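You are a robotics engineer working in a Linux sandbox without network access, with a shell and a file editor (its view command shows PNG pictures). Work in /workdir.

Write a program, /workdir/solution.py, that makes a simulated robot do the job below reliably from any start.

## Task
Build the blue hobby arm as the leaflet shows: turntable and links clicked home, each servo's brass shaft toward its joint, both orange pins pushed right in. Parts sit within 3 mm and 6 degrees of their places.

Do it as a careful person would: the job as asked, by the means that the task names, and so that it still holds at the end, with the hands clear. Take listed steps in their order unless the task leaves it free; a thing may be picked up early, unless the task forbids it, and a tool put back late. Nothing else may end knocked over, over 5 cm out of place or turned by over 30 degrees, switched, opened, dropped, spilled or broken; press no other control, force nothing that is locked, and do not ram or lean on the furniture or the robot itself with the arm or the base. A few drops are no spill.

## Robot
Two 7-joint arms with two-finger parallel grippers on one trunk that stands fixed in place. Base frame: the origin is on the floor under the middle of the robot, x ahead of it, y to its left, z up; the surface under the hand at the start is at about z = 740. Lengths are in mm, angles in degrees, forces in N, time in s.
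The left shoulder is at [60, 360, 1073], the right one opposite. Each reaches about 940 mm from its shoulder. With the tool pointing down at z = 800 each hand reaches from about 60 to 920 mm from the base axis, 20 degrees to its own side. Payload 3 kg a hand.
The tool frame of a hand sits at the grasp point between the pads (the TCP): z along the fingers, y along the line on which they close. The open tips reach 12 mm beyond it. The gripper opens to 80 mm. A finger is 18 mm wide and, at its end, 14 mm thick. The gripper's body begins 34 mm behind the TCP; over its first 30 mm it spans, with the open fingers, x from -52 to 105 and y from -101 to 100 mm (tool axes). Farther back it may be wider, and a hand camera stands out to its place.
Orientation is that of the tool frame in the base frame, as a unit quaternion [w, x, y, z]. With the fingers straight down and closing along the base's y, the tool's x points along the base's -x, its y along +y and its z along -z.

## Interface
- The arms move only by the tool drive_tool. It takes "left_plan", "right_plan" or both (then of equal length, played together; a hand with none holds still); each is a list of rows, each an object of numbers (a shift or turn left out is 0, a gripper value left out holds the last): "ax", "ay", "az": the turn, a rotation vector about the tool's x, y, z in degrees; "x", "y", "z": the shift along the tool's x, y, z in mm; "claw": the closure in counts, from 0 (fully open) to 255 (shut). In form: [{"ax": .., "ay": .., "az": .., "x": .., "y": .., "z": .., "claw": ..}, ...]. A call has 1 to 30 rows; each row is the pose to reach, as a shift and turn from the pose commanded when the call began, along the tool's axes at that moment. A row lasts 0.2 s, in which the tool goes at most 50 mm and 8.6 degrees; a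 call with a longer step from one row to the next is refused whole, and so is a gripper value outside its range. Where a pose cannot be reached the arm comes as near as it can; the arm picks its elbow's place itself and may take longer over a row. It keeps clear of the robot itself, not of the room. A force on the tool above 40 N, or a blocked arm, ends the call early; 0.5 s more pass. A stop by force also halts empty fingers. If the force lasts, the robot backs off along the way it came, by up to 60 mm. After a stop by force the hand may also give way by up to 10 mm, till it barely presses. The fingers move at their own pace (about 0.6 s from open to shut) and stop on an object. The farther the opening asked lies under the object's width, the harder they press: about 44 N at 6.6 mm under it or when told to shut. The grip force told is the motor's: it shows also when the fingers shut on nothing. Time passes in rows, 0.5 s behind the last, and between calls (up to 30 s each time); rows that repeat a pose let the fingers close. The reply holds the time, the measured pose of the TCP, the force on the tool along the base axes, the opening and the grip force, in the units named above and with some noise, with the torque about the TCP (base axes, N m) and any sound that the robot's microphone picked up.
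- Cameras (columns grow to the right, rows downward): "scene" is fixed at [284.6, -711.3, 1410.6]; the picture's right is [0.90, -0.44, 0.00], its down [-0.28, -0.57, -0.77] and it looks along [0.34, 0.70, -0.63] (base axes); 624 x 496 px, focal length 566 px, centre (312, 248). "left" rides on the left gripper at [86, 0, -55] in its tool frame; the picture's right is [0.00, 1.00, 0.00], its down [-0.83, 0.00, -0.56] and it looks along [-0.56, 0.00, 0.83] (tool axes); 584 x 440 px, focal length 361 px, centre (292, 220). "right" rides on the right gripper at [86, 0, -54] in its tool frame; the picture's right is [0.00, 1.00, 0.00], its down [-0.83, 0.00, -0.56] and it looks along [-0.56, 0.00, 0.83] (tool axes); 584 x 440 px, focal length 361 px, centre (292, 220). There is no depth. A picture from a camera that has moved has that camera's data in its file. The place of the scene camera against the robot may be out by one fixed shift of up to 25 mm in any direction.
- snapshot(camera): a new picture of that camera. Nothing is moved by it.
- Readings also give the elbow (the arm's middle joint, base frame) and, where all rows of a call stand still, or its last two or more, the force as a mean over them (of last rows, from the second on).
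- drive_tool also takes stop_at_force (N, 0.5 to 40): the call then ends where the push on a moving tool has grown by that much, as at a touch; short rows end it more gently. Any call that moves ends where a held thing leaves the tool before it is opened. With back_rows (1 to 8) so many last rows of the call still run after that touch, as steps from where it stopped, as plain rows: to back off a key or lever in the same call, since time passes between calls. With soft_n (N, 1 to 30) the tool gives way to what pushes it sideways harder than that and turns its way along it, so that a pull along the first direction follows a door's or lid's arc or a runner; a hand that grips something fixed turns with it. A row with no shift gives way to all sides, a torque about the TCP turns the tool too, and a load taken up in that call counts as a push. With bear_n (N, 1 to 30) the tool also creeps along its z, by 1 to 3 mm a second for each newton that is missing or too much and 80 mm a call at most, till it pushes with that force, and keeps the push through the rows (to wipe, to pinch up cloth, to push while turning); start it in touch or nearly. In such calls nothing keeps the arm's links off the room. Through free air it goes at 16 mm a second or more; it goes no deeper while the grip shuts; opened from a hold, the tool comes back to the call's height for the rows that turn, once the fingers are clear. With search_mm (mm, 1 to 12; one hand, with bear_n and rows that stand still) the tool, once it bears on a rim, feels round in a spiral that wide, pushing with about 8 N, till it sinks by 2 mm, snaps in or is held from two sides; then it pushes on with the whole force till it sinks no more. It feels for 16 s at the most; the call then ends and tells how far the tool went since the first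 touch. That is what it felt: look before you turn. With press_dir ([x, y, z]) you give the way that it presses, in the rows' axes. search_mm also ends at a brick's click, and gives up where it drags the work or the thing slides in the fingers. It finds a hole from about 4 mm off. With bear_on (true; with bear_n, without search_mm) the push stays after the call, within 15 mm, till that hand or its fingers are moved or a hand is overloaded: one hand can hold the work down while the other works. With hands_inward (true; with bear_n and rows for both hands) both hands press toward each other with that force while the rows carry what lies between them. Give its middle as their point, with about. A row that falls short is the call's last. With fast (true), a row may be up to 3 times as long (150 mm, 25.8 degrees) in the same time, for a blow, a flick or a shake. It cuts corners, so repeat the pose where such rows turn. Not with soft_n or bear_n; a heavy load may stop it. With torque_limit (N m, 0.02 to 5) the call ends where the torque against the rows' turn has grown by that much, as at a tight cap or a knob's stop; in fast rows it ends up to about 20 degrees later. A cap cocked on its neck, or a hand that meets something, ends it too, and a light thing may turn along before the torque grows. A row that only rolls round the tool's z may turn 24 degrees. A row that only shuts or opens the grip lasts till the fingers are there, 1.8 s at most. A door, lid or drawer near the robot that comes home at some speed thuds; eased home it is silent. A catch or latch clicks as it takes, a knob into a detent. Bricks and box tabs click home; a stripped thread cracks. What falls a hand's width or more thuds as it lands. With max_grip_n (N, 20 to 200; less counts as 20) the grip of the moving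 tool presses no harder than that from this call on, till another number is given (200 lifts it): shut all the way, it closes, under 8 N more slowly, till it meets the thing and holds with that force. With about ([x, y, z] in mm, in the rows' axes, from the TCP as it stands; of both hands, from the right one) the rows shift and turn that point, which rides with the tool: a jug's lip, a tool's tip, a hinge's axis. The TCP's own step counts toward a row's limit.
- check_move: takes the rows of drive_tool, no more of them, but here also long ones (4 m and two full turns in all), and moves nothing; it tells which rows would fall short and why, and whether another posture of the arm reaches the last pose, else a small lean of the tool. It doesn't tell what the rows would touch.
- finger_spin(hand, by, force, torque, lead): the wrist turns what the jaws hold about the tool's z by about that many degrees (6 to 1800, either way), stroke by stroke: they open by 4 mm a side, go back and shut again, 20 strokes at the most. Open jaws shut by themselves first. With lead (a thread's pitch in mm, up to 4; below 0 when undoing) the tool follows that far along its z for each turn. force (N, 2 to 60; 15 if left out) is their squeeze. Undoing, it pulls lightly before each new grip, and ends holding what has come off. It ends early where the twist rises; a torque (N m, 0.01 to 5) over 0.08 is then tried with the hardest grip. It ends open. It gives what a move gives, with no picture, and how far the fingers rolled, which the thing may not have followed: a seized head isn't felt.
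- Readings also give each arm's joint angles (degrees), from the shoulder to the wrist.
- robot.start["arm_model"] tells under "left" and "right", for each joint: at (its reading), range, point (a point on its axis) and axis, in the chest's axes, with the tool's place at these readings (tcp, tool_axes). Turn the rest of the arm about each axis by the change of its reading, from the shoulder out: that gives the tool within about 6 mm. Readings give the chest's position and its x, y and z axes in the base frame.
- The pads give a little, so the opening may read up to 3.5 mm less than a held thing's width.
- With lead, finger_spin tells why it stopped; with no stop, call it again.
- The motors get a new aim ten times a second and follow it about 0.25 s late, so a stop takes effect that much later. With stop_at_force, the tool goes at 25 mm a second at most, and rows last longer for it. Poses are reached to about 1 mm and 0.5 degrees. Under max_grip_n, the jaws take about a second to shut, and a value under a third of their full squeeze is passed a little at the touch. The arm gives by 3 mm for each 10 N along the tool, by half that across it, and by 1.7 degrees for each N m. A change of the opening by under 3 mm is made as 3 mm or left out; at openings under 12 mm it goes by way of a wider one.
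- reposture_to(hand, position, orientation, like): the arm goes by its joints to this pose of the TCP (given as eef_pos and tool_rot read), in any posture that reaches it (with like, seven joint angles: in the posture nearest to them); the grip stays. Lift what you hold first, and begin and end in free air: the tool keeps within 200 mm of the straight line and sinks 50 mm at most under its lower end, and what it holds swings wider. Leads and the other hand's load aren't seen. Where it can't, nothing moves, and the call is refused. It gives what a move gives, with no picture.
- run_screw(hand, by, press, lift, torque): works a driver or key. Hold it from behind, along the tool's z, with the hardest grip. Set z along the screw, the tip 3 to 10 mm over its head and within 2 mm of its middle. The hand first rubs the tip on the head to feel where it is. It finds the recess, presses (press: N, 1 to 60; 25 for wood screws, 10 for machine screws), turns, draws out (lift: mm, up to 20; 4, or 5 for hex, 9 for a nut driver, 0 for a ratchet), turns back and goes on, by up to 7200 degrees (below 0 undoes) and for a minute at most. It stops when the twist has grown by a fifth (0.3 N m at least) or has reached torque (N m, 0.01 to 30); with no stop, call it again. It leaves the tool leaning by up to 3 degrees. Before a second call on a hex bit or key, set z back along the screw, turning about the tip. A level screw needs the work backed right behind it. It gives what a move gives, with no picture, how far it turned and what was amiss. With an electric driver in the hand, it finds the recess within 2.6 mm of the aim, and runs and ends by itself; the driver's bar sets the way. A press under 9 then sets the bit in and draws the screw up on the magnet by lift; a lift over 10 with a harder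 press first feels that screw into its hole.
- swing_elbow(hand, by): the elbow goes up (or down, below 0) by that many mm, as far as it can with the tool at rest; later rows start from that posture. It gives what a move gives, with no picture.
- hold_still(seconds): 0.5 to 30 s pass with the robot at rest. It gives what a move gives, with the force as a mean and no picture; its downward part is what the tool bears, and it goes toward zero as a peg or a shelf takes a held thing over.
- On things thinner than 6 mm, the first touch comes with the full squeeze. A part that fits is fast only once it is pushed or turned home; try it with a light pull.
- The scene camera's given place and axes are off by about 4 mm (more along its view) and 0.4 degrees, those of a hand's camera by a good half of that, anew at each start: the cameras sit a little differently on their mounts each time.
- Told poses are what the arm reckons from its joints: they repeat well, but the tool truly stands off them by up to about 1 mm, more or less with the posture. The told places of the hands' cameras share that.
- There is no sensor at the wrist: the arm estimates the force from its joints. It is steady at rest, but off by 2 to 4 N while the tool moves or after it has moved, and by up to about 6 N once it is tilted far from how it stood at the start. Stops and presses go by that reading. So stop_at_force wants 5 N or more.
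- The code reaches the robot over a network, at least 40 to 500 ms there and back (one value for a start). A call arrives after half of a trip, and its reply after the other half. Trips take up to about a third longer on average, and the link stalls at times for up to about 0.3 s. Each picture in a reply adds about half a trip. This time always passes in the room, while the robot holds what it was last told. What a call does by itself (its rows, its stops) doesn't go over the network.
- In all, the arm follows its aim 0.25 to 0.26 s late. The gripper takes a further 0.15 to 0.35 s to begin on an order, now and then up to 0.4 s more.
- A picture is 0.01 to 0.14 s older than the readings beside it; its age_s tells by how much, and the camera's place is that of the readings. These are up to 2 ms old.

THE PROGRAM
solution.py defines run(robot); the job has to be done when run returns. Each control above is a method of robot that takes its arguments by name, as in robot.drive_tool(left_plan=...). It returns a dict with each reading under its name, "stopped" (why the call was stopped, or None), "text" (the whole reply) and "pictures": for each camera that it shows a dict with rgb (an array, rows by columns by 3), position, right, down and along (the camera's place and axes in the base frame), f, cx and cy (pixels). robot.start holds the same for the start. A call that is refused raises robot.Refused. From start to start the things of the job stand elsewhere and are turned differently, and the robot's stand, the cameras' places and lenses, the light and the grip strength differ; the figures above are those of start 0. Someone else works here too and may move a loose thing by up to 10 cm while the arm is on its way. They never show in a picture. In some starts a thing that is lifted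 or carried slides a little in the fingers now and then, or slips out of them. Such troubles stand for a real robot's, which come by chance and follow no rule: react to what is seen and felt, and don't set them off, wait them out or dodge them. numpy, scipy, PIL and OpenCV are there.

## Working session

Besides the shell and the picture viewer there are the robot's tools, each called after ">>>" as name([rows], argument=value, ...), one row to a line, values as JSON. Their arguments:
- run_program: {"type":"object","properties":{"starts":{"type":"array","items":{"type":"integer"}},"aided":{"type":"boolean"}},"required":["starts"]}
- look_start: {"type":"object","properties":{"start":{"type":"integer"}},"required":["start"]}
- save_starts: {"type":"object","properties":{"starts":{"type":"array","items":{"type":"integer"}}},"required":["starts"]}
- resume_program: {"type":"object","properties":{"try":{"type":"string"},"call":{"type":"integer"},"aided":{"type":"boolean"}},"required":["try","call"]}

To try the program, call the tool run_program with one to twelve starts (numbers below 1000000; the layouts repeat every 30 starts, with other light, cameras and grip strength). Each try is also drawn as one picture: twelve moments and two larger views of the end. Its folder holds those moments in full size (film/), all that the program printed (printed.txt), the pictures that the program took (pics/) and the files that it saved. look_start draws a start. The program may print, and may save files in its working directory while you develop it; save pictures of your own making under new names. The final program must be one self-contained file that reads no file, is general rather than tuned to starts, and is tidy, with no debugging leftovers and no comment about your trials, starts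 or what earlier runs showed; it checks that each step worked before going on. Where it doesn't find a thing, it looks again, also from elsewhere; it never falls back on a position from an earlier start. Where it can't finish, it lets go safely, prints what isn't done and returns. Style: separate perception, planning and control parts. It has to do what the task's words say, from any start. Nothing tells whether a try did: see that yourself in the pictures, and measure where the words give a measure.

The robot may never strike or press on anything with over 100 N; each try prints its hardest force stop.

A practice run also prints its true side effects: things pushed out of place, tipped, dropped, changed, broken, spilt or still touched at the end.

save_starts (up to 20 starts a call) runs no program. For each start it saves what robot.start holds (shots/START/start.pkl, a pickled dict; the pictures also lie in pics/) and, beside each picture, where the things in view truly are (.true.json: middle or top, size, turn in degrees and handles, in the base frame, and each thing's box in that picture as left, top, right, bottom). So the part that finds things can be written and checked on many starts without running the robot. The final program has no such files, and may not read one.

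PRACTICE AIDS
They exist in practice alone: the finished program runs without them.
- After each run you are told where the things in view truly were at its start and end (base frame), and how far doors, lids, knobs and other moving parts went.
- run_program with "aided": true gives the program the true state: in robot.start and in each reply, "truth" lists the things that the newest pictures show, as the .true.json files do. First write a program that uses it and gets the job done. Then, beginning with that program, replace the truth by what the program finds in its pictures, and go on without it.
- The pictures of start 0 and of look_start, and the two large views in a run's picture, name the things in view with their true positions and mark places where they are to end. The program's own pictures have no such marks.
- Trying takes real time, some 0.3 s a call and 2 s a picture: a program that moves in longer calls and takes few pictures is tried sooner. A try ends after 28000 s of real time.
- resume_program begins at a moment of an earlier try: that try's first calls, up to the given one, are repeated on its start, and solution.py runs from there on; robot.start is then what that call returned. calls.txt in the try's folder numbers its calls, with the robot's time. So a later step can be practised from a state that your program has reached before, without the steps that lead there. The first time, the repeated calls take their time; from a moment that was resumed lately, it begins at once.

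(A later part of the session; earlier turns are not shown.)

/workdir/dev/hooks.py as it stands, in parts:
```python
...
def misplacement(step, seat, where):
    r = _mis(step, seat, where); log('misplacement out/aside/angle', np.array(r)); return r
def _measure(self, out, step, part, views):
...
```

```bash
cd /workdir; cat src/c_kit.py
```

```text
# ================================================= THE KIT AND THE HANDS
# In a part's own frame z is up, x is the way that the finished arm points and
# y runs along the pins. A pin's own z runs from its head to its tip.

TABLE = 740.0
WOOD, BLUE, NAVY, BLACK, ORANGE, GREY, WHITE, BRASS, METAL, OTHER = range(10)


class Kind:
    """A sort of thing. A site is a place for the pads: (middle, closing axis, width, cost)."""

    def __init__(self, name, solids, sites=(), turns=1, reversible=False, upright=False):
        self.name, self.shape, self.sites, self.upright = name, Shape(solids), sites, upright
        self.half_turns = [shift(self.shape.centre) @ turn(axis, 180) @ shift(-self.shape.centre) for axis in (X, Y, Z)]
        self.symmetries = np.array([side @ turn(Z, 360 * i / turns) for i in range(turns)
                                    for side in [np.eye(4)] + self.half_turns[:reversible]])

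    @cached_property
    def skin(self):
        return self.shape.skin(max(2.5, self.shape.radius / 25))

    @cached_property
    def patches(self):
        """Some points of the skin for each of its colours."""
        colours = self.skin[2]
        groups = [np.flatnonzero(colours == colour) for colour in set(colours) - {OTHER}]
        chosen = np.concatenate([group[spread(self.skin[0][group], 250)] for group in groups])
        return [part[chosen] for part in self.skin]

    @cached_property
    def probes(self):
        """A few points just off the skin."""
        points, normals, _ = self.skin
        return (points + 0.5 * normals)[spread(points, 48)]

    @cached_property
    def mass_centre(self):
        inner = np.random.default_rng(0).uniform(self.shape.low, self.shape.high, (20000, 3))
        return inner[self.shape.depth(inner) < 0].mean(0)

    def laid(self, ups):
        """Poses on a level top at z = 0 with these directions up, less those that are alike."""
        kept = []
        for up, apart in ups:
            if all((self.symmetries[:, :3, :3] @ up @ old).max() < math.cos(math.radians(min(apart, spacing)))
                   for old, spacing in kept):
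                kept.append((up, apart))
        turned = [pose(Rotation.align_vectors([Z], [up])[0].as_matrix()) for up, _ in kept]
        return np.array([shift(0, 0, -apply(rest, self.shape.corners)[:, 2].min()) @ rest for rest in turned])

    @cached_property
    def rests(self):
        """The poses in which it lies still on a level top, and first the one in which it is used."""
        centre, ups = self.mass_centre, [(Z, 6)]
        faces = np.unique(ConvexHull(self.shape.corners).equations.round(3), axis=0)
        for face in faces[np.argsort(-(faces[:, :3] @ centre + faces[:, 3]))]:
            foot = centre - face[:3] * (face[:3] @ centre + face[3])
            if (faces[:, :3] @ foot + faces[:, 3]).max() < 0.02 and not self.upright:
                ups.append((unit(-face[:3]), 14))
        return self.laid(ups)

    @cached_property
    def firm_rests(self):
        """The rests from which it does not tip easily."""
        firm = []
        for rest in self.rests:
            corners, centre = apply(rest, self.shape.corners), apply(rest, self.mass_centre)
            feet = corners[corners[:, 2] < 0.4, None, :2] + circle(0.1, 4)
            edges = ConvexHull(feet.reshape(-1, 2)).equations
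            firm.append(-(edges[:, :2] @ centre[:2] + edges[:, 2]).max() > 0.2 * centre[2])
        return self.rests[firm]

    def rests_firmly(self, up):
        return (self.firm_rests[:, 2, :3] @ np.swapaxes(self.symmetries[:, :3, :3], 1, 2) @ up).max() > 0.99

    @cached_property
    def leanings(self):
        """Poses in which it may lean on something."""
        return self.laid([(up, 9) for up in sphere(60 + round(1.5 * self.shape.radius))])

    def apart(self, a, b):
        """How far the shape's corners lie apart at the most, between a pose and each of some others."""
        corners = self.shape.low + (self.shape.high - self.shape.low) * np.array(list(np.ndindex(2, 2, 2)))
        moved = apply(b, corners)[..., None, :, :] - apply(a @ self.symmetries, corners)
        return np.linalg.norm(moved, axis=-1).max(-1).min(-1)


class Thing:
    """One thing of a kind, at a pose."""

    def __init__(self, kind, where):
        self.kind, self.pose = kind, where

    @property
    def body(self):
        return self.kind.shape, self.pose

    @property
    def centre(self):
        return apply(self.pose, self.kind.shape.centre)

    @property
    def probes(self):
        return apply(self.pose, self.kind.probes)


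def base_solids():
    solids = rod(45.9, 0, 4.2, BLUE, sides=32) + tube(14.6, 17.4, 4, 10.9, BLUE)
    post = box((23.05, 33.3), 11.8, (4, 19.9), BLUE) + box((29.7, 33.3), 11.8, (19.9, 23.8), BLUE)
    for angle in (45, 135, 225, 315):
        solids += placed(turn(Z, angle), post)
    for x in (-39, 39):
        solids += placed(shift(x, 0, 0), rod(3.8, 4, 6.8, METAL, sides=8))
    return solids


def clevis(floor):
    """Two cheeks with the socket for a link's tenon between them."""
    solids = []
    for side in (-1, 1):
        solids += cheek(31.7, floor, floor + 30, (side * 7.47, side * 12.88), BLUE, OTHER)
        solids += box((side * 10.47, side * 15.85), 14.94, (floor, floor + 17.85), BLUE)
    return solids


def tenon():
    body, hole = cheek(19.85, 0.6, 30, (-6.9, 6.9), BLUE, OTHER)
    return [body, hole]


def slotted(length, slot, width):
    """A beam along z with a slot through it."""
    solids = box(width, 13.8, (0, slot[0]), BLUE)
    for side in (-1, 1):
        solids += box((side * 2.28, side * width / 2), 13.8, slot, BLUE)
    return solids + (box(width, 13.8, (slot[1], length), BLUE) if length > slot[1] else [])


def turntable_solids():
    return (rod(41.8, 0.2, 5.8, BLUE, sides=32) + placed(shift(0, -15.82, 0), clevis(5.9))
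            + walls(26.8, (-3, 38.25), 21.05, (0.38, 35.4), (5.8, 14.75), BLUE))


def upper_arm_solids():
    head = (box(31.7, 25.76, (79.05, 88), BLUE) + clevis(88) + box(18.6, (12.88, 42.8), (95.1, 98), BLUE)
            + walls(18.6, (12.88, 42.8), 13.05, (16.03, 39.98), (98, 106.85), BLUE))
    beam = placed(shift(3.1, 0, 40) @ turn(Y, 27.85), slotted(50, (11.9, 50), 16.65))
    return tenon() + beam + placed(shift(28, 0, 0), head)


def forearm_solids():
    beam = placed(shift(5, 0, 31.05) @ turn(Y, 90), slotted(65.1, (12.9, 57), 15.75))
    wrist = (box(18.35, 16.55, (21.2, 25), BLUE) + walls(18.35, 16.55, 12.9, 10.9, (25, 39), BLUE)
             + box((9.17, 25.45), 16.55, (21.2, 32.95), BLUE))
    return tenon() + beam + placed(shift(79.27, 0, 0), wrist)


def finger_socket(floor, colour):
    return (walls(15.4, 15.4, 9.93, 9.93, (floor, floor + 10), colour)
            + box((7.7, 16.9), 13.7, (floor, floor + 10), colour))


def palm_solids():
    solids = (box(12, 10, (1.5, 14.4), BLUE) + box((-7.9, 10.7), 17.9, (14.4, 18.9), BLUE)
              + box((10.7, 26.45), 23.5, (11.8, 18.9), BLUE) + box((10.65, 35.45), 59.75, (8.1, 11.8), BLUE)
              + box((-6.85, 15.8), 11.3, (18.9, 36.3), NAVY) + box((-4, 13), 9.3, (35.5, 36.35), WHITE))
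    for y in (-22, 22):
        solids += placed(shift(18.55, y, 0), finger_socket(11.8, BLUE))
    return solids


def finger_solids():
    return (box(9, 9, (1.5, 10.1), BLUE) + box((-6.7, 16.75), 12.6, (10.1, 25.3), BLUE)
            + box((16.75, 47.7), 3.7, (10.1, 25.3), BLUE))


def servo_solids(size, label, shaft, colour):
    """A servo with its label on top and its brass shaft toward -y."""
    (width, length, height), (level, radius, out) = size, shaft
    boss = rod(2 * radius, length / 2, length / 2 + 1.2, colour, sides=8)
    return (box(width, length, (0, height), colour) + box(*label, (height - 1, height + 0.05), WHITE)
            + placed(shift(0, 0, level) @ UPRIGHT, boss + rod(radius, length / 2 + 1.2, out, BRASS, sides=8)))


def pin_solids():
    return (prism(circle(7.97 / math.cos(math.pi / 8), 8, 0.5), -16, 0, ORANGE)
            + rod(3.95, 0, 23.2, ORANGE, sides=8) + rod(3.95, 23.2, 25, ORANGE, tip_radius=2.5, sides=8))


def link_stand_solids():
    solids = box(320, 56, (0, 5), GREY) + box((42, 56), 14, (5, 26), GREY) + box((134, 147), 17, (5, 13), GREY)
    for x, top in ((-132.5, 23), (-30, 21)):
        solids += placed(shift(x, 0, 0), walls(27, 21, 21, 15, (5, top), GREY))
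    return solids + placed(shift(122, 0, 0), walls(18.6, 16.8, 13, 11, (5, 15), GREY))


def finger_stand_solids():
    return box(62, 84, (0, 5), GREY) + [solid for y in (-24, 24)
                                        for solid in placed(shift(-15, y, 0), finger_socket(5, GREY))]


def leaflet_solids():
    """A sheet that leans back, toward +y, over its foot plate."""
    wedge = plate([(0, 0), (193, 0), (135, 265)], (-210, 210), WHITE)[0]
    (foot, back, top), (far_foot, far_back, far_top) = wedge.bottom, wedge.top
    wedge.lines = [np.array([back, foot, top, far_top, far_foot, far_back]), np.array([foot, far_foot])]
    return placed(turn(Z, 90), [wedge])


LEAFLET = Kind("leaflet", leaflet_solids(), upright=True)
BASE = Kind("base", base_solids(), turns=2, upright=True)
LINK_STAND = Kind("link stand", link_stand_solids(), upright=True)
FINGER_STAND = Kind("finger stand", finger_stand_solids(), upright=True)
MOTOR = Kind("base motor",
             rod(13.95, 0.5, 18.4, METAL) + rod(4.3, 18.4, 20.4, METAL, sides=8)
             + rod(2.45, 20.4, 29.6, BRASS, sides=8),
             [((0, 0, 18), Y, 28, 0), ((0, 0, 13), Y, 28, 1)], turns=24)
RING = Kind("ring bearing",
            tube(22, 24, 0, 9.9, METAL) + tube(24, 26.9, 0, 9.9, BLACK) + tube(26.9, 28.85, 0, 9.9, METAL),
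            [((0, 0, 11), Y, 58, 0)], turns=24, reversible=True)
TURNTABLE = Kind("turntable", turntable_solids(),
                 [((0, -15.8, 36), Y, 26, 0), ((0, -15.8, 42), Y, 26, 0.3), ((0, -15.8, 20), X, 32, 1)]
                 + [((x, y, 3), Z, 6, 2) for x in (-30, 30) for y in (-17, 17)] + [((0, 20, 10), X, 27, 2)])
LARGE_SERVO = Kind("large servo", servo_solids((19.5, 33.5, 39.7), (14.1, (-10, 13.9)), (29.8, 2.8, 19), BLACK),
                   [((0, 2, 29), X, 20, 0), ((0, 0, 20), X, 20, 0.5), ((0, 0, 14), Y, 34, 2), ((0, 0, 20), Z, 40, 2)])
SMALL_SERVO = Kind("small servo", servo_solids((11.65, 22.75, 23.4), (8.5, (-6.1, 10.1)), (17.5, 1.75, 13.9), NAVY),
                   [((0, 1, 20.5), X, 12, 0), ((0, 0, 12), X, 12, 1), ((0, 0, 11.7), Z, 24, 2)]
                   + [((x, -1, z), Y, 26, 3) for x, z in ((0, 14), (-3.5, 11), (3.5, 11))])
ACROSS_BEAM = turn(Y, 27.85)[:3, 0]
UPPER_ARM = Kind("upper arm", upper_arm_solids(),
                 [((x, 0, z), Y, 14, 0) for x, z in ((10, 53), (13.5, 60), (17, 66))]
                 + [((x, 0, z), ACROSS_BEAM, 17, 0.5) for x, z in ((10, 53), (15, 62))]
                 + [((28, 0, z), Y, 26, 0.5) for z in (85, 120)] + [((28, 0, z), X, 32, 1) for z in (90, 112)]
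                 + [((0, 0, z), axis, width, 1) for z in (10, 24) for axis, width in ((Y, 14), (X, 20))]
                 + [((28, 34, 101), X, 19, 2), ((28, 34, 101), Z, 12, 2), ((28, 15, 101), Y, 56, 2)])
FOREARM = Kind("forearm", forearm_solids(),
               [((x, 0, 32), Y, 14, x / 40) for x in (16, 27, 40, 55)] + [((x, 0, 29), Y, 17, 2.5) for x in (79, 96)]
               + [((x, 0, 31), Z, 16, x / 40) for x in (23, 35, 47, 58)]
               + [((79, 0, 30.1), Z, 18, 2.5), ((99, 0, 27), Z, 12, 3), ((0, 0, 10), X, 20, 1), ((0, 0, 14), Y, 14, 1)])
PALM = Kind("gripper palm", palm_solids(),
            [((2, 0, 33), Y, 11.6, 0), ((4.5, 0, 32), X, 23, 0.5), ((22, 0, 17), Y, 60, 1.5)]
            + [((23, y, 17), X, 25, 2.5) for y in (-24, 24)] + [((22, y, 15), Z, 14, 2.5) for y in (-24, 24)])
FINGER = Kind("gripper finger", finger_solids(),
              [((10, 0, 21), Y, 13, 0), ((0, 0, 19), Y, 13, 0.3), ((38, 0, 18), Y, 4, 3), ((20.5, 0, 19), X, 55, 3),
               ((30, 0, 17.7), Z, 15.5, 2), ((41, 0, 17.7), Z, 15.5, 2.5), ((15, 0, 17.7), Z, 15.5, 2)])
PIN = Kind("joint pin", pin_solids(), [((0, 0, -10), Y, 16, 0), ((-4, 0, -10), Y, 16, 0.2)], turns=8)


class Step:
    """A step of the leaflet: a part goes along its way into a seat on an earlier part, which it passes closely for
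    the depth. The jaws take it to within the shortfall; the fingertips push on the button. If it has a catch,
    the click is the force that is enough for that; else the part is only eased in, with the touch."""

    def __init__(self, kind, parent, seat, depth, button, click=0, way=-Z, shortfall=0.0):
        self.kind, self.parent, self.seat, self.depth, self.click = kind, parent, seat, depth, click
        self.button, self.way, self.shortfall = np.array(button, float), way, shortfall
        self.levers = parent in (UPPER_ARM, FOREARM, PALM)
        self.touch = 5.5 if not self.levers else 4.0 if parent is UPPER_ARM and kind is not PIN else 3.0

    def cost(self, hand):
        """Work high on the arm levers at the turntable's catch; the left hand is best placed to hold it down."""
        return 2.0 * (self.levers and hand == "left")

    def laden(self):
        """The step as it is done over with more parts on top; the upper arm then levers as well."""
        step = copy(self)
        step.levers |= self.kind is UPPER_ARM
        return step


ALONG_Y = turn(X, -90)
HOLD_DOWN_SPOTS = [lifted(scale * np.array([(-29, 0), (-27, -16), (-25, 18)]), 5.8) for scale in (1, 1.18)]
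STEPS = [Step(MOTOR, BASE, shift(0, 0, 5), 8, (0, 0, 29.6)),
         Step(RING, BASE, shift(0, 0, 20), 4, (0, 25, 10)),
         Step(TURNTABLE, BASE, shift(0, 0, 30), 5, (0, -10, 52), click=31),
         Step(LARGE_SERVO, TURNTABLE, shift(0, 17.9, 6), 18, (0, 3, 40)),
         Step(UPPER_ARM, TURNTABLE, shift(0, -15.82, 6), 46, (28, 0, 134), click=29, shortfall=1),
         Step(PIN, TURNTABLE, shift(0, -28.8, 36) @ ALONG_Y, 25, (0, 0, -16), way=Z, shortfall=6),
         Step(FOREARM, UPPER_ARM, shift(28, 0, 88), 46, (27, 0, 38.9), click=23, shortfall=2),
         Step(PIN, UPPER_ARM, shift(28, -13, 118) @ ALONG_Y, 25, (0, 0, -16), way=Z, shortfall=6),
         Step(SMALL_SERVO, UPPER_ARM, shift(28, 28, 99.3), 20, (0, 3, 23.4), shortfall=0.5),
         Step(PALM, FOREARM, shift(79.27, 0, 25), 14, (2, 0, 36.3), shortfall=0.5),
         Step(FINGER, PALM, shift(18.55, 22, 12), 10, (0, 0, 25.3), shortfall=0.8),
         Step(FINGER, PALM, shift(18.55, -22, 12), 10, (0, 0, 25.3), shortfall=0.8)]

PAD_MIDDLE, EMPTY_JAWS = 2.6, 0.8


def jaw_solids(opening):
    knee = np.array([(8, -6), (10, -34), (26, -34), (26, -22), (14.5, -4)]) + (opening / 2, 0)
    jaw = (box(17.6, (opening / 2, opening / 2 + 14), (-6.5, 11.7), OTHER)
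           + placed(turn(Z, 90), plate(knee, (-10.5, 10.5), OTHER)))
    return jaw + placed(turn(Z, 180), jaw)


def body_solids():
    """The gripper's body with its box, its camera and the wrist behind it."""
    return (plate([(-32, -95), (32, -95), (21, -34), (-21, -34)], (-102, 102), OTHER)
            + box(70, 204, (-155, -95), OTHER) + rod(48, -262, -100, OTHER, sides=8)
            + box((-52, -20), 36, (-82, -44), OTHER) + box((20, 80), 14, (-98, -70), OTHER)
            + plate([(74, -65), (86, -85), (114, -69), (101, -46)], (-15, 15), OTHER))


@lru_cache(None)
def jaw_shape(opening):
    return Shape(jaw_solids(opening))


@lru_cache(None)
def hand_shape(opening):
    return Shape(jaw_solids(opening) + body_solids())


@lru_cache(None)
def hand_points(opening):
    """Points on a hand, and the room that each of them needs."""
    jaws, body = jaw_shape(opening), Shape(body_solids())
    tips = np.vstack([jaws.corners, jaws.skin(4.5)[0]])
    front, back = np.vstack([body.corners, body.creases[0][::5], body.skin(9)[0]]), body.skin(22)[0]
    front, back = front[front[:, 2] > -62], np.vstack([body.corners, body.creases[0][::12], back])
    back = back[back[:, 2] <= -62]
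    room = np.concatenate([np.full(len(part), need) for part, need in ((tips, 1.2), (front, 4), (back, 8))])
    return np.vstack([tips, front, back]).astype(np.float32), room
```

```bash
cd /workdir; sed -n 295,342p src/j_build.py; cat src/i_machine.py
```

```text
            self.close_on(taker, grip, goal, -Access.RETREAT * goal[:3, 2], opening)
        machine.set_opening(giver, self.grip.opening(Handover.SPARE))
        self.take(taker, self.load.kind, grip)
        self.draw_back(giver, -Access.RETREAT * machine.tool(giver)[:3, 2])
        self.check_load()

    def set_aside(self, thing, views):
        """Moves a loose thing to a bare spot; returns whether there was a way to pick it up."""
        space = self.space(thing)
        for find_picks in (self.planner.picks, self.planner.rough_picks):
            picks = find_picks(space, thing)
            picks = varied(picks, 24) if len(picks) > 120 else picks
            layings = self.planner.layings(space, thing, [pick.grip for pick in picks], HANDS, self.scene.base)
            plan = best_of(pairings(picks, layings))
            if plan:
                self.grasp(thing, plan.chosen[0], views)
                self.lay_down()
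                return True
        return False


SEARCH = lifted(np.vstack([(0, 0), circle(0.9, 6)[[0, 3, 1, 4, 2, 5]], circle(1.8, 8, 0.5)]), 0)


class Fitter(Handler):
    """Puts parts into their seats, presses them home and checks them."""

    def joint_points(self, step, part):
        """Points on a part and on its parent near the place where they meet."""
        points = np.vstack([part.probes, self.scene.parent(step).probes])
        order = np.argsort(np.linalg.norm(points - self.scene.seat(step)[:3, 3], axis=1))
        return points[order[:len(points) * 2 // 3]]

    def line_up(self, step, fitting, hands):
        """Brings the load straight before its seat, by sight; returns the tool's pose at which it is in."""
        machine, hand, parent = self.machine, self.holder, self.scene.parent(step)
        on_parent = inverse(parent.pose) @ fitting.thing.pose
        for _ in range(4):
            views = [self.view(eye) for eye in hands]
            self.scene.anchor(parent, views, [self.held.body])
            match, place = self.see_load(views, NO_WOBBLE), parent.pose @ on_parent
            goal = machine.tool(hand) @ inverse(views[0].tool) @ place @ self.grip.tool
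            _, aside, angle = misplacement(step, place, match.pose)
            if aside < 2 and angle < 2:
                break
            machine.glide(hand, slid(goal, fitting.lift), 4)
        return goal



# =============================================================== CONTROL


class Trouble(Exception):
    """Something did not go as planned."""


def rows_to(start, goal, pace, ending):
    """The rows that lead straight from one pose to another, slowly over so many mm at the end."""
    move = inverse(start) @ goal
    step = np.concatenate([move[:3, 3], Rotation.from_matrix(move[:3, :3]).as_rotvec(degrees=True)])
    length = max(np.linalg.norm(step[:3]), 2.5 * np.linalg.norm(step[3:]), 0.01)
    ending = min(ending, length)
    marks = [*np.linspace(0, length - ending, math.ceil((length - ending) / pace) + 1)[1:],
             *np.linspace(length - ending, length, math.ceil(ending / 1.5) + 1)[1:], length, length]
    return [dict(zip(("x", "y", "z", "ax", "ay", "az"), (step * mark / length).tolist())) for mark in marks]


class Machine:
    """The robot's arms, jaws and cameras, with poses as the rigs correct them."""

    def __init__(self, robot):
        self.robot, self.readings = robot, dict(robot.start)
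        self.arms = {hand: Arm(robot.start, hand) for hand in HANDS}
        self.rigs = {hand: Rig(inverse(self.told_tool(hand)) @ told_camera(robot.start["pictures"][hand]))
                     for hand in HANDS}
        self.landings, self.popped = {hand: [] for hand in HANDS}, False

    def call(self, control, **arguments):
        try:
            reply = getattr(self.robot, control)(**arguments)
        except self.robot.Refused as refusal:
            raise Trouble(f"the robot refused a move: {refusal}") from None
        self.readings.update(reply)
        self.popped |= "pop" in reply["text"]
        return reply

    def told_tool(self, hand):
        turned = Rotation.from_quat(np.roll(self.readings[hand + "_tool_rot"], -1))
        return pose(turned.as_matrix(), self.readings[hand + "_eef_pos"])

    def tool(self, hand):
        return self.rigs[hand].true_tool(self.told_tool(hand))

    def eye(self, hand):
        return (self.tool(hand) @ self.rigs[hand].mount)[:3, 3]

    def joints(self, hand):
        return np.radians(self.readings[hand + "_joint angles"])

    def opening(self, hand):
        return float(np.clip(self.readings[hand + "_grip_width"], 0, 80))

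    @property
    def was_stopped(self):
        return bool(self.readings.get("stopped"))

    def force(self, hand):
        return np.array(self.readings[hand + "_ft_force"])

    def picture(self, hand):
        return self.call("snapshot", camera=hand)["pictures"][hand]

    def drive(self, hand, rows, **how):
        return self.call("drive_tool", **{hand + "_plan": rows}, **how)

    def set_opening(self, hand, opening):
        self.drive(hand, [{"claw": round(255 * (1 - opening / 80))}] * 2)

    def glide(self, hand, goal, pace=12, ending=0, **how):
        """Moves the tool straight to a nearby pose. The arm lands a little beside its aim, each time
        otherwise, so the move starts from where the last few landings put it on average."""
        start, landings = self.tool(hand), self.landings[hand]
        if landings:
            start[:3, 3] = np.mean(landings, 0)
        stopped = self.drive(hand, rows_to(start, goal, pace, ending), **how)["stopped"]
        moved = [] if stopped else [landing + (goal - start)[:3, 3] for landing in landings[-3:]]
        self.landings[hand] = moved + [self.tool(hand)[:3, 3]]

    def feel(self, hand, goal, force=7, ending=14):
        """Glides gently, and stops at a touch; returns how far short of the goal the tool is."""
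        self.glide(hand, goal, 5, ending, stop_at_force=force)
        return np.linalg.norm((self.tool(hand) - goal)[:3, 3])

    def nudge(self, hand, offset):
        self.landings[hand] = []
        return self.drive(hand, rows_to(np.eye(4), shift(offset @ self.tool(hand)[:3, :3]), 4, 0))

    def creep(self, hand, goal, way, limit, unloaded):
        """Takes the tool along a way in small steps, till it is at a pose, something snaps in or it pushes with the
        limit. It steers for the pose, but gives way to a clear push from the side. Returns how far it was told to
        go, and whether something snapped."""
        gone, snapped = np.zeros(3), False
        while not snapped and gone @ way < 70:
            felt, offset = self.force(hand) - unloaded, (goal - self.tool(hand))[:3, 3]
            push, sideways = -felt @ way, across(felt, way)
            if offset @ way < 0.3 or push > limit:
                break
            if push < 2 and np.linalg.norm(sideways) < 2.5:
                aside = 0.35 * beyond(across(offset, way), 0.2)
            elif push < 4 < np.linalg.norm(sideways):
                aside = 0.6 * unit(sideways)
                goal = slid(goal, aside)
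            else:
                aside = 0.2 * beyond(sideways, 4)
            step = np.clip(0.4 * offset @ way, 0.6, 1.2) * way + np.clip(aside, -0.6, 0.6)
            reply = self.nudge(hand, step)
            gone, snapped = gone + step, "snap" in reply["text"]
            if reply["stopped"]:
                return np.zeros(3), snapped
        return gone, snapped

    def lean(self, hand, force):
        """Bears straight down, and keeps doing so till the hand is moved."""
        self.drive(hand, [{}] * 10, bear_n=force, bear_on=True, press_dir=(-Z @ self.tool(hand)[:3, :3]).tolist())
        self.landings[hand] = []

    def reposture(self, hand, goal, joints):
        """Has the robot take an arm to a told pose by its joints; returns whether it agreed to."""
        turned = np.roll(Rotation.from_matrix(goal[:3, :3]).as_quat(), 1)
        self.landings[hand] = []
        try:
            reply = self.call("reposture_to", hand=hand, position=goal[:3, 3].tolist(),
                              orientation=turned.tolist(), like=np.degrees(joints).tolist())
        except Trouble:
            return False
        if reply["stopped"]:
            raise Trouble(f"the {hand} arm stopped: {reply['stopped']}")
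        return True

    def travel(self, mover, tool, joints, insist=False):
        """Takes an arm through free air to a pose, in the posture nearest to these joints; if it must, also by
        a tight way. A stage that the robot refuses is halved. Returns whether there was a way."""
        arm, hand = mover.arm, mover.arm.hand
        last = arm.solve(tool[None], joints, ease=False, margin=3)[0][0]
        path = mover.path(last) or (mover.tight_path(last) if insist else None)
        if path is None:
            return False
        stages = [stage for start, end in zip([mover.joints] + path, path) for stage in mover.stages(start, end)]
        refusals = 0
        while stages and refusals < 3:
            goal = arm.forward(stages[0])[0][0] if stages[1:] else shift(self.rigs[hand].offset) @ tool
            if self.reposture(hand, goal, stages[0]):
                del stages[0]
            else:
                stages.insert(0, (self.joints(hand) + stages[0]) / 2)
                refusals += 1
        return not stages
```

```bash
cd /workdir; for d in runs/0*; do if [ -f $d/log.txt ]; then awk -v d=$d '/FIT turntable/{f=1;s=""} f&&/misplacement/{s=s" |"$0} f&&/CREEP/{s=s" "$0} /review large servo|GRASP large servo/{if(f){print d, s; f=0}}' $d/log.txt | sed -E 's/\[[0-9]+ [0-9]+s\]//g; s/misplacement out\/aside\/angle//g' | cut -c1-220; fi; done | tail -80
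```

```text
runs/014_start25  |  [19.22  0.87  0.2 ] |  [1.44 0.31 0.46] |  [0.32 0.03 0.35]
runs/033_start2  |  [20.16  0.31  0.5 ] |  [1.61 0.44 0.36] |  [0.34 0.09 0.31]
runs/033_start6  |  [19.45  0.54  0.41] |  [1.53 0.33 0.39] |  [0.39 0.14 0.33]
runs/034_start1  |  [19.44  0.83  0.48] |  [1.55 0.4  0.28] |  [0.43 0.08 0.2 ]
runs/034_start4  |  [19.73  0.71  0.45] |  [1.59 0.27 0.29] |  [0.41 0.16 0.33]
runs/034_start5  |  [19.23  0.05  0.31] |  [1.51 0.35 0.18] |  [0.35 0.09 0.23]
runs/034_start7  |  [18.84  0.35  0.52] |  [1.65 0.33 0.31] |  [0.44 0.07 0.21]
runs/038_start10  |  [19.38  1.23  0.23]  CREEP 1.6/0.2 [-2.4, -0.7, 7.5]  |  [1.54 0.28 0.42]  CREEP 6.0/0.2 [-2.3, -1.9, 20.9] snap |  [0.5  0.16 0.39]
runs/038_start11  |  [19.69  1.77  0.28]  CREEP 1.7/0.1 [-1.4, -0.2, 5.5]  |  [1.63 0.26 0.23]  CREEP 5.1/0.3 [-2.1, -0.8, 21.2] snap |  [0.38 0.13 0.22]
runs/038_start13  |  [19.8   0.32  0.65]  CREEP 2.0/0.4 [-2.5, 1.6, 7.3]  |  [1.67 0.28 0.26]  CREEP 5.6/0.1 [-1.5, 2.7, 19.8] snap |  [0.4  0.14 0.13]
runs/038_start16  |  [19.41  0.73  0.28]  CREEP 2.1/0.1 [-1.1, 0.2, 7.0]  |  [1.47 0.1  0.34]  CREEP 6.8/0.6 [-3.2, -2.2, 21.1] snap |  [0.42 0.23 0.45]
runs/038_start17  |  [19.74  0.66  0.39]  CREEP 1.8/0.3 [-1.9, 0.6, 6.6]  |  [1.61 0.2  0.43]  CREEP 6.2/0.1 [-2.0, -1.6, 21.8] snap |  [0.4  0.06 0.33]
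runs/038_start18  |  [19.94  0.15  0.39]  CREEP 1.6/0.5 [-1.4, 1.8, 5.9]  |  [1.6  0.13 0.27]  CREEP 5.8/0.3 [-0.7, 0.8, 21.2] snap |  [0.3  0.16 0.25]
runs/038_start8  |  [19.36  0.5   0.41]  CREEP 2.0/0.5 [-2.3, -0.3, 6.6]  |  [1.5  0.25 0.17]  CREEP 6.5/0.4 [-4.9, -2.4, 23.6] snap |  [0.31 0.12 0.24]
runs/039_start0  |  [20.32  0.77  0.29]  CREEP 1.2/0.3 [-0.2, -0.1, 6.1]  |  [1.47 0.28 0.21]  CREEP 5.9/1.1 [-3.8, -3.7, 20.4] snap |  [0.43 0.1  0.2 ]
runs/039_start12  |  [19.13  1.    0.63]  CREEP 1.6/0.4 [-0.4, 1.9, 5.7]  |  [1.47 0.2  0.35]  CREEP 6.2/0.4 [-8.6, -1.7, 20.4] snap |  [0.46 0.11 0.48]
runs/039_start15  |  [20.4   0.7   0.43]  CREEP 1.3/0.3 [1.9, 1.1, 5.8]  |  [1.68 0.37 0.32]  CREEP 5.5/0.4 [-5.7, 3.2, 21.8] snap |  [0.38 0.12 0.18]
runs/039_start19  |  [20.18  0.48  0.1 ]  CREEP 1.5/0.4 [0.2, 0.8, 7.3]  |  [1.65 0.31 0.35]  CREEP 7.1/0.6 [-6.3, 3.6, 18.2] snap |  [0.33 0.08 0.21]
runs/039_start20  |  [20.43  0.19  0.85]  CREEP 1.5/0.2 [-0.1, -0.3, 5.6]  |  [1.55 0.19 0.2 ]  CREEP 5.8/1.6 [-6.1, 2.3, 18.4] snap |  [0.26 0.05 0.23]
runs/039_start21  |  [19.58  1.45  0.51]  CREEP 1.0/0.0 [-0.5, -0.6, 6.5]  |  [1.51 0.31 1.48]  CREEP 6.7/1.5 [-0.1, -0.2, 1.1]  |  [0.32 0.14 1.31]  CREEP 7.3/0.4 [-4.0, 2.9, 37.7]  |  [0.32 0.18 1.34]  CREEP 6.7/0.5 [-
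runs/039_start3  |  [19.74  0.81  0.44]  CREEP 1.3/0.5 [-2.2, 0.3, 6.6]  |  [1.53 0.36 0.3 ]  CREEP 5.9/0.2 [-7.4, 2.7, 20.5] snap |  [0.28 0.09 0.5 ]
runs/039_start9  |  [19.66  0.77  0.2 ]  CREEP 1.3/0.1 [-1.6, 1.0, 6.4]  |  [1.67 0.25 0.22]  CREEP 6.6/0.1 [-5.9, 7.9, 21.7] snap |  [0.37 0.18 0.16]
runs/040_start21  |  [19.29  0.51  0.48]  CREEP 1.3/0.5 [-2.9, 0.8, 6.7]  |  [1.48 0.12 0.52]  CREEP 6.6/0.4 [-7.9, -5.5, 23.4] snap |  [0.38 0.18 0.61]
runs/040_start22  |  [19.52  1.27  0.51]  CREEP 1.5/0.6 [-2.4, 0.8, 7.4]  |  [1.5  0.34 0.2 ]  CREEP 6.7/1.4 [-3.6, 1.7, 19.8] snap |  [0.44 0.18 0.25]
runs/040_start23  |  [19.76  0.85  0.57]  CREEP 1.0/0.6 [-0.3, -0.3, 5.5]  |  [1.63 0.22 0.47]  CREEP 6.2/0.4 [-6.6, -3.9, 18.4] snap |  [0.43 0.22 0.4 ]
runs/040_start24  |  [19.65  1.9   0.31]  CREEP 1.3/0.6 [-2.4, 1.0, 6.9]  |  [1.52 0.21 0.22]  CREEP 6.5/0.3 [-6.7, -3.3, 19.8] snap |  [0.35 0.18 0.22]
runs/040_start25  |  [20.24  0.64  0.73]  CREEP 1.0/0.5 [-1.3, 2.1, 6.9]  |  [1.51 0.11 0.38]  CREEP 5.0/1.2 [-3.7, -1.4, 18.8] snap |  [0.31 0.12 0.42]
runs/040_start26  |  [19.79  0.44  0.47]  CREEP 1.7/0.2 [-0.6, 1.3, 5.9]  |  [1.49 0.19 0.54]  CREEP 5.9/0.5 [-7.5, -5.0, 22.2] snap |  [0.38 0.25 0.57]
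runs/040_start27  |  [19.22  1.22  0.19]  CREEP 1.4/0.2 [-0.8, 0.2, 5.6]  |  [1.54 0.38 0.32]  CREEP 5.7/0.2 [-8.5, -4.7, 19.0] snap |  [0.4  0.17 0.27]
runs/040_start28  |  [19.42  0.3   0.6 ]  CREEP 1.3/0.2 [-1.8, 0.9, 7.2]  |  [1.51 0.33 0.14]  CREEP 5.7/0.5 [-8.1, 4.8, 22.4] snap |  [0.31 0.09 0.17]
runs/040_start29  |  [19.66  0.83  0.48]  CREEP 1.1/0.4 [-1.9, 0.7, 7.2]  |  [1.54 0.35 0.14]  CREEP 7.3/0.4 [-5.9, 3.7, 20.5] snap |  [0.38 0.12 0.16]
runs/041_start32  |  [19.73  0.91  0.27]  CREEP 1.0/0.5 [-1.4, 0.1, 6.5]  |  [1.53 0.31 0.25]  CREEP 6.0/1.8 [-0.3, 1.2, -1.0] snap |  [0.32 0.12 0.18]
runs/041_start34  |  [19.49  0.47  0.22]  CREEP 1.6/0.4 [-0.9, -1.3, 5.5]  |  [1.54 0.26 0.28]  CREEP 5.5/1.4 [-4.9, -3.0, 19.9] snap |  [0.46 0.16 0.4 ]
runs/041_start35  |  [19.57  0.3   0.24]  CREEP 1.1/0.3 [-0.2, 1.4, 7.1]  |  [1.68 0.1  0.22]  CREEP 6.3/1.0 [-3.0, 2.2, 18.1] snap |  [0.51 0.13 0.25]
runs/041_start36  |  [19.58  1.11  0.51]  CREEP 1.4/0.3 [-1.5, -2.5, 6.8]  |  [1.67 0.14 0.45]  CREEP 6.1/0.5 [-7.9, 4.7, 20.8] snap |  [0.32 0.1  0.56]
runs/041_start38  |  [19.81  0.09  0.51]  CREEP 1.6/0.5 [2.2, 0.1, 6.8]  |  [1.48 0.4  0.17]  CREEP 5.9/1.4 [-3.4, 2.4, 19.1] snap |  [0.44 0.05 0.26]
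runs/041_start40  |  [19.03  0.89  0.18]  CREEP 1.3/0.2 [-1.9, 1.3, 7.3]  |  [1.65 0.32 0.27]  CREEP 5.7/0.6 [-6.2, -2.7, 22.1] snap |  [0.5  0.13 0.25]
runs/041_start41  |  [20.51  1.1   0.26]  CREEP 1.2/0.4 [-0.8, 0.7, 6.5]  |  [1.53 0.39 0.15]  CREEP 6.0/0.9 [-4.4, -2.5, 17.4] snap |  [0.44 0.14 0.25]
runs/041_start43  |  [19.37  0.38  0.1 ]  CREEP 1.4/0.7 [-0.6, 2.5, 6.5]  |  [1.54 0.52 0.19]  CREEP 6.2/0.4 [-6.2, 5.2, 21.6] snap |  [0.38 0.18 0.23]
runs/041_start44  |  [19.29  0.53  0.19]  CREEP 1.2/0.5 [-0.3, 1.8, 6.0]  |  [1.56 0.24 0.64]  CREEP 5.4/1.6 [-3.8, 2.1, 19.6] snap |  [0.36 0.1  0.44]
runs/041_start46  |  [20.52  0.34  0.64]  CREEP 1.2/0.5 [-1.6, 0.5, 6.5]  |  [1.66 0.1  0.25]  CREEP 6.5/0.6 [-7.1, 5.8, 21.4] snap |  [0.48 0.17 0.26]
runs/042_start31  |  [19.94  0.21  0.46]  CREEP 1.3/0.2 [-1.1, 1.3, 6.4]  |  [1.6  0.27 0.72]  CREEP 5.5/0.3 [-7.5, -4.2, 20.1] snap |  [0.44 0.12 0.45]
runs/042_start37  |  [20.18  0.94  0.42]  CREEP 1.3/0.2 [-2.7, 1.5, 7.1]  |  [1.57 0.18 0.16]  CREEP 5.9/0.4 [-7.6, 2.9, 22.2] snap |  [0.31 0.09 0.37]
runs/042_start47  |  [19.8   0.53  0.4 ]  CREEP 1.3/0.5 [-3.3, 1.1, 7.1]  |  [1.49 0.38 0.44]  CREEP 6.4/0.4 [-7.6, -5.2, 21.4] snap |  [0.37 0.03 0.43]
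runs/042_start48  |  [19.69  0.99  0.37]  CREEP 1.2/0.3 [-2.9, 0.3, 6.4]  |  [1.64 0.21 0.26]  CREEP 6.8/0.2 [-8.8, 3.4, 22.9] snap |  [0.46 0.14 0.34]
runs/042_start60  |  [19.43  0.36  0.6 ]  CREEP 1.3/0.2 [-1.5, 1.3, 6.9]  |  [1.57 0.24 0.23]  CREEP 5.6/0.2 [-6.9, 4.7, 21.1] snap |  [0.36 0.14 0.23]
runs/042_start63  |  [18.72  0.82  0.49]  CREEP 1.0/0.4 [-1.9, 1.4, 6.2]  |  [1.58 0.3  0.42]  CREEP 6.4/0.2 [-8.2, -5.4, 23.1] snap |  [0.34 0.1  0.24]
runs/042_start69  |  [19.41  0.67  0.35]  CREEP 1.4/0.6 [-1.4, 2.1, 7.1]  |  [1.55 0.28 0.26]  CREEP 6.0/1.2 [-7.0, 3.8, 20.9] snap |  [0.41 0.16 0.22]
runs/042_start72  |  [19.18  0.51  0.12]  CREEP 1.2/0.4 [-1.3, 0.1, 6.0]  |  [1.63 0.34 0.22]  CREEP 6.7/0.9 [-6.1, -3.8, 23.0] snap |  [0.41 0.13 0.23]
runs/042_start75  |  [19.51  2.16  0.23] |  [20.14  0.47  0.24]  CREEP 1.2/0.7 [0.5, 0.7, 5.6]  |  [1.53 0.28 0.4 ]  CREEP 5.4/0.4 [-6.9, -3.3, 24.7] snap |  [0.38 0.15 0.62]
runs/042_start79  |  [19.1   0.96  0.35]  CREEP 1.3/0.5 [-1.9, 1.0, 5.6]  |  [1.55 0.13 0.45]  CREEP 5.7/1.0 [-4.6, -3.1, 20.7] snap |  [0.49 0.15 0.56]
runs/043_start108  |  [19.78  0.28  0.77]  CREEP 1.5/0.4 [2.0, -2.3, 6.0]  |  [1.52 0.35 0.25]  CREEP 5.7/0.5 [-6.7, -4.1, 20.9] snap |  [0.34 0.1  0.12]
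runs/043_start33  |  [19.22  0.99  0.45]  CREEP 1.4/0.5 [-2.2, 1.0, 6.1]  |  [1.61 0.27 0.34]  CREEP 7.9/0.8 [-7.9, 3.3, 20.8] snap |  [0.35 0.13 0.32]
runs/043_start39  |  [18.87  0.54  0.6 ]  CREEP 1.5/0.3 [-3.1, 1.1, 6.9]  |  [1.51 0.23 0.18]  CREEP 6.6/0.6 [-8.5, 5.2, 19.8] snap |  [0.34 0.12 0.14]
runs/043_start42  |  [19.48  0.87  0.6 ]  CREEP 1.5/0.1 [-2.4, 1.8, 5.7]  |  [1.61 0.15 0.11]  CREEP 4.1/0.9 [-6.3, -2.3, 20.4] snap |  [0.47 0.11 0.17]
runs/043_start49  |  [20.01  0.67  0.54]  CREEP 1.0/0.3 [-1.3, -0.3, 7.3]  |  [1.53 0.04 0.36]  CREEP 5.8/0.5 [-7.8, 3.6, 20.1] snap |  [0.31 0.06 0.15]
runs/043_start52  |  [19.72  0.59  0.5 ]  CREEP 0.8/0.2 [-4.0, 0.4, 6.4]  |  [1.53 0.39 0.3 ]  CREEP 6.4/0.6 [-5.7, 3.9, 20.4] snap |  [0.35 0.1  0.19]
runs/043_start58  |  [19.81  0.88  0.24]  CREEP 1.2/0.3 [-0.3, -0.9, 6.0]  |  [1.62 0.26 0.43]  CREEP 7.1/0.3 [-6.2, 4.1, 20.5] snap |  [0.29 0.12 0.44]
runs/043_start59  |  [19.17  1.14  0.51]  CREEP 1.6/0.3 [-1.7, 0.2, 6.5]  |  [1.57 0.4  0.19]  CREEP 5.8/0.7 [-4.1, 2.4, 19.6] snap |  [0.44 0.13 0.28]
runs/043_start61  |  [20.66  0.85  0.42]  CREEP 1.3/0.2 [2.4, 0.2, 6.1]  |  [1.55 0.23 0.37]  CREEP 6.0/0.3 [-6.6, -5.1, 21.0] snap |  [0.39 0.15 0.4 ]
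runs/043_start78  |  [20.07  1.69  0.48]  CREEP 1.2/0.2 [-4.1, 2.3, 7.2]  |  [1.43 0.31 0.39]  CREEP 6.8/0.3 [-9.0, 4.7, 23.1] snap |  [0.3  0.12 0.26]
runs/050_start140  |  [20.62  1.47  0.53]  CREEP 1.3/0.3 [0.5, -1.6, 6.3]  |  [1.58 0.39 0.34]  CREEP 6.2/0.7 [-6.5, -3.5, 18.8] snap |  [0.28 0.04 0.41]
runs/050_start143  |  [19.4   0.6   0.52]  CREEP 1.2/0.4 [-0.8, -0.1, 5.9]  |  [1.45 0.45 0.32]  CREEP 6.5/0.5 [-6.8, -5.4, 20.6] snap |  [0.28 0.11 0.22]
runs/050_start147  |  [19.87  1.31  0.7 ]  CREEP 1.4/0.4 [-1.5, -0.4, 7.5]  |  [1.5  0.41 0.14]  CREEP 6.8/0.5 [-8.3, -3.8, 22.1] snap |  [0.44 0.11 0.16]
runs/063_start149  |  [19.5   0.3   0.53]  CREEP 1.4/0.6 [-1.9, 1.3, 7.0]  |  [1.72 0.45 0.32]  CREEP 6.1/0.5 [-7.6, -2.7, 20.5] snap |  [0.52 0.15 0.22]
runs/063_start150  |  [19.51  0.47  0.54]  CREEP 1.4/0.5 [-0.4, -0.7, 6.6]  |  [1.57 0.31 0.27]  CREEP 6.6/0.2 [-7.0, -5.9, 21.3] snap |  [0.39 0.11 0.46]
runs/063_start151  |  [19.33  0.6   0.67]  CREEP 1.5/0.4 [1.2, 2.0, 5.5]  |  [1.66 0.19 0.27]  CREEP 5.2/1.1 [-3.1, -3.3, 19.5] snap |  [0.45 0.14 0.34]
runs/063_start152  |  [19.64  1.05  0.67]  CREEP 1.4/0.4 [-3.4, 1.1, 5.6]  |  [1.5  0.42 3.51]  CREEP 6.9/0.8 [-6.6, 3.5, 21.3] snap |  [0.32 0.12 3.39]
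runs/063_start153  |  [19.77  0.32  0.62]  CREEP 1.3/0.0 [-0.5, 0.3, 5.6]  |  [1.58 0.16 0.57]  CREEP 6.0/1.4 [-4.3, 3.4, 19.7] snap |  [0.34 0.17 0.74]
runs/063_start154  |  [19.74  0.66  0.61]  CREEP 1.1/0.7 [-0.9, 0.9, 7.5]  |  [1.57 0.2  0.14]  CREEP 5.8/0.3 [-6.8, -5.1, 21.9] snap |  [0.41 0.14 0.35]
runs/063_start155  |  [20.49  0.83  0.78]  CREEP 1.4/0.3 [-3.4, 1.5, 7.3]  |  [1.5  0.11 0.69]  CREEP 5.8/1.6 [-5.1, -2.4, 20.4] snap |  [0.34 0.08 0.65]
runs/063_start156  |  [19.27  0.29  0.39]  CREEP 1.1/0.3 [-1.1, 1.0, 6.9]  |  [1.56 0.29 0.32]  CREEP 6.1/0.2 [-5.8, 3.8, 19.6] snap |  [0.44 0.1  0.22]
```

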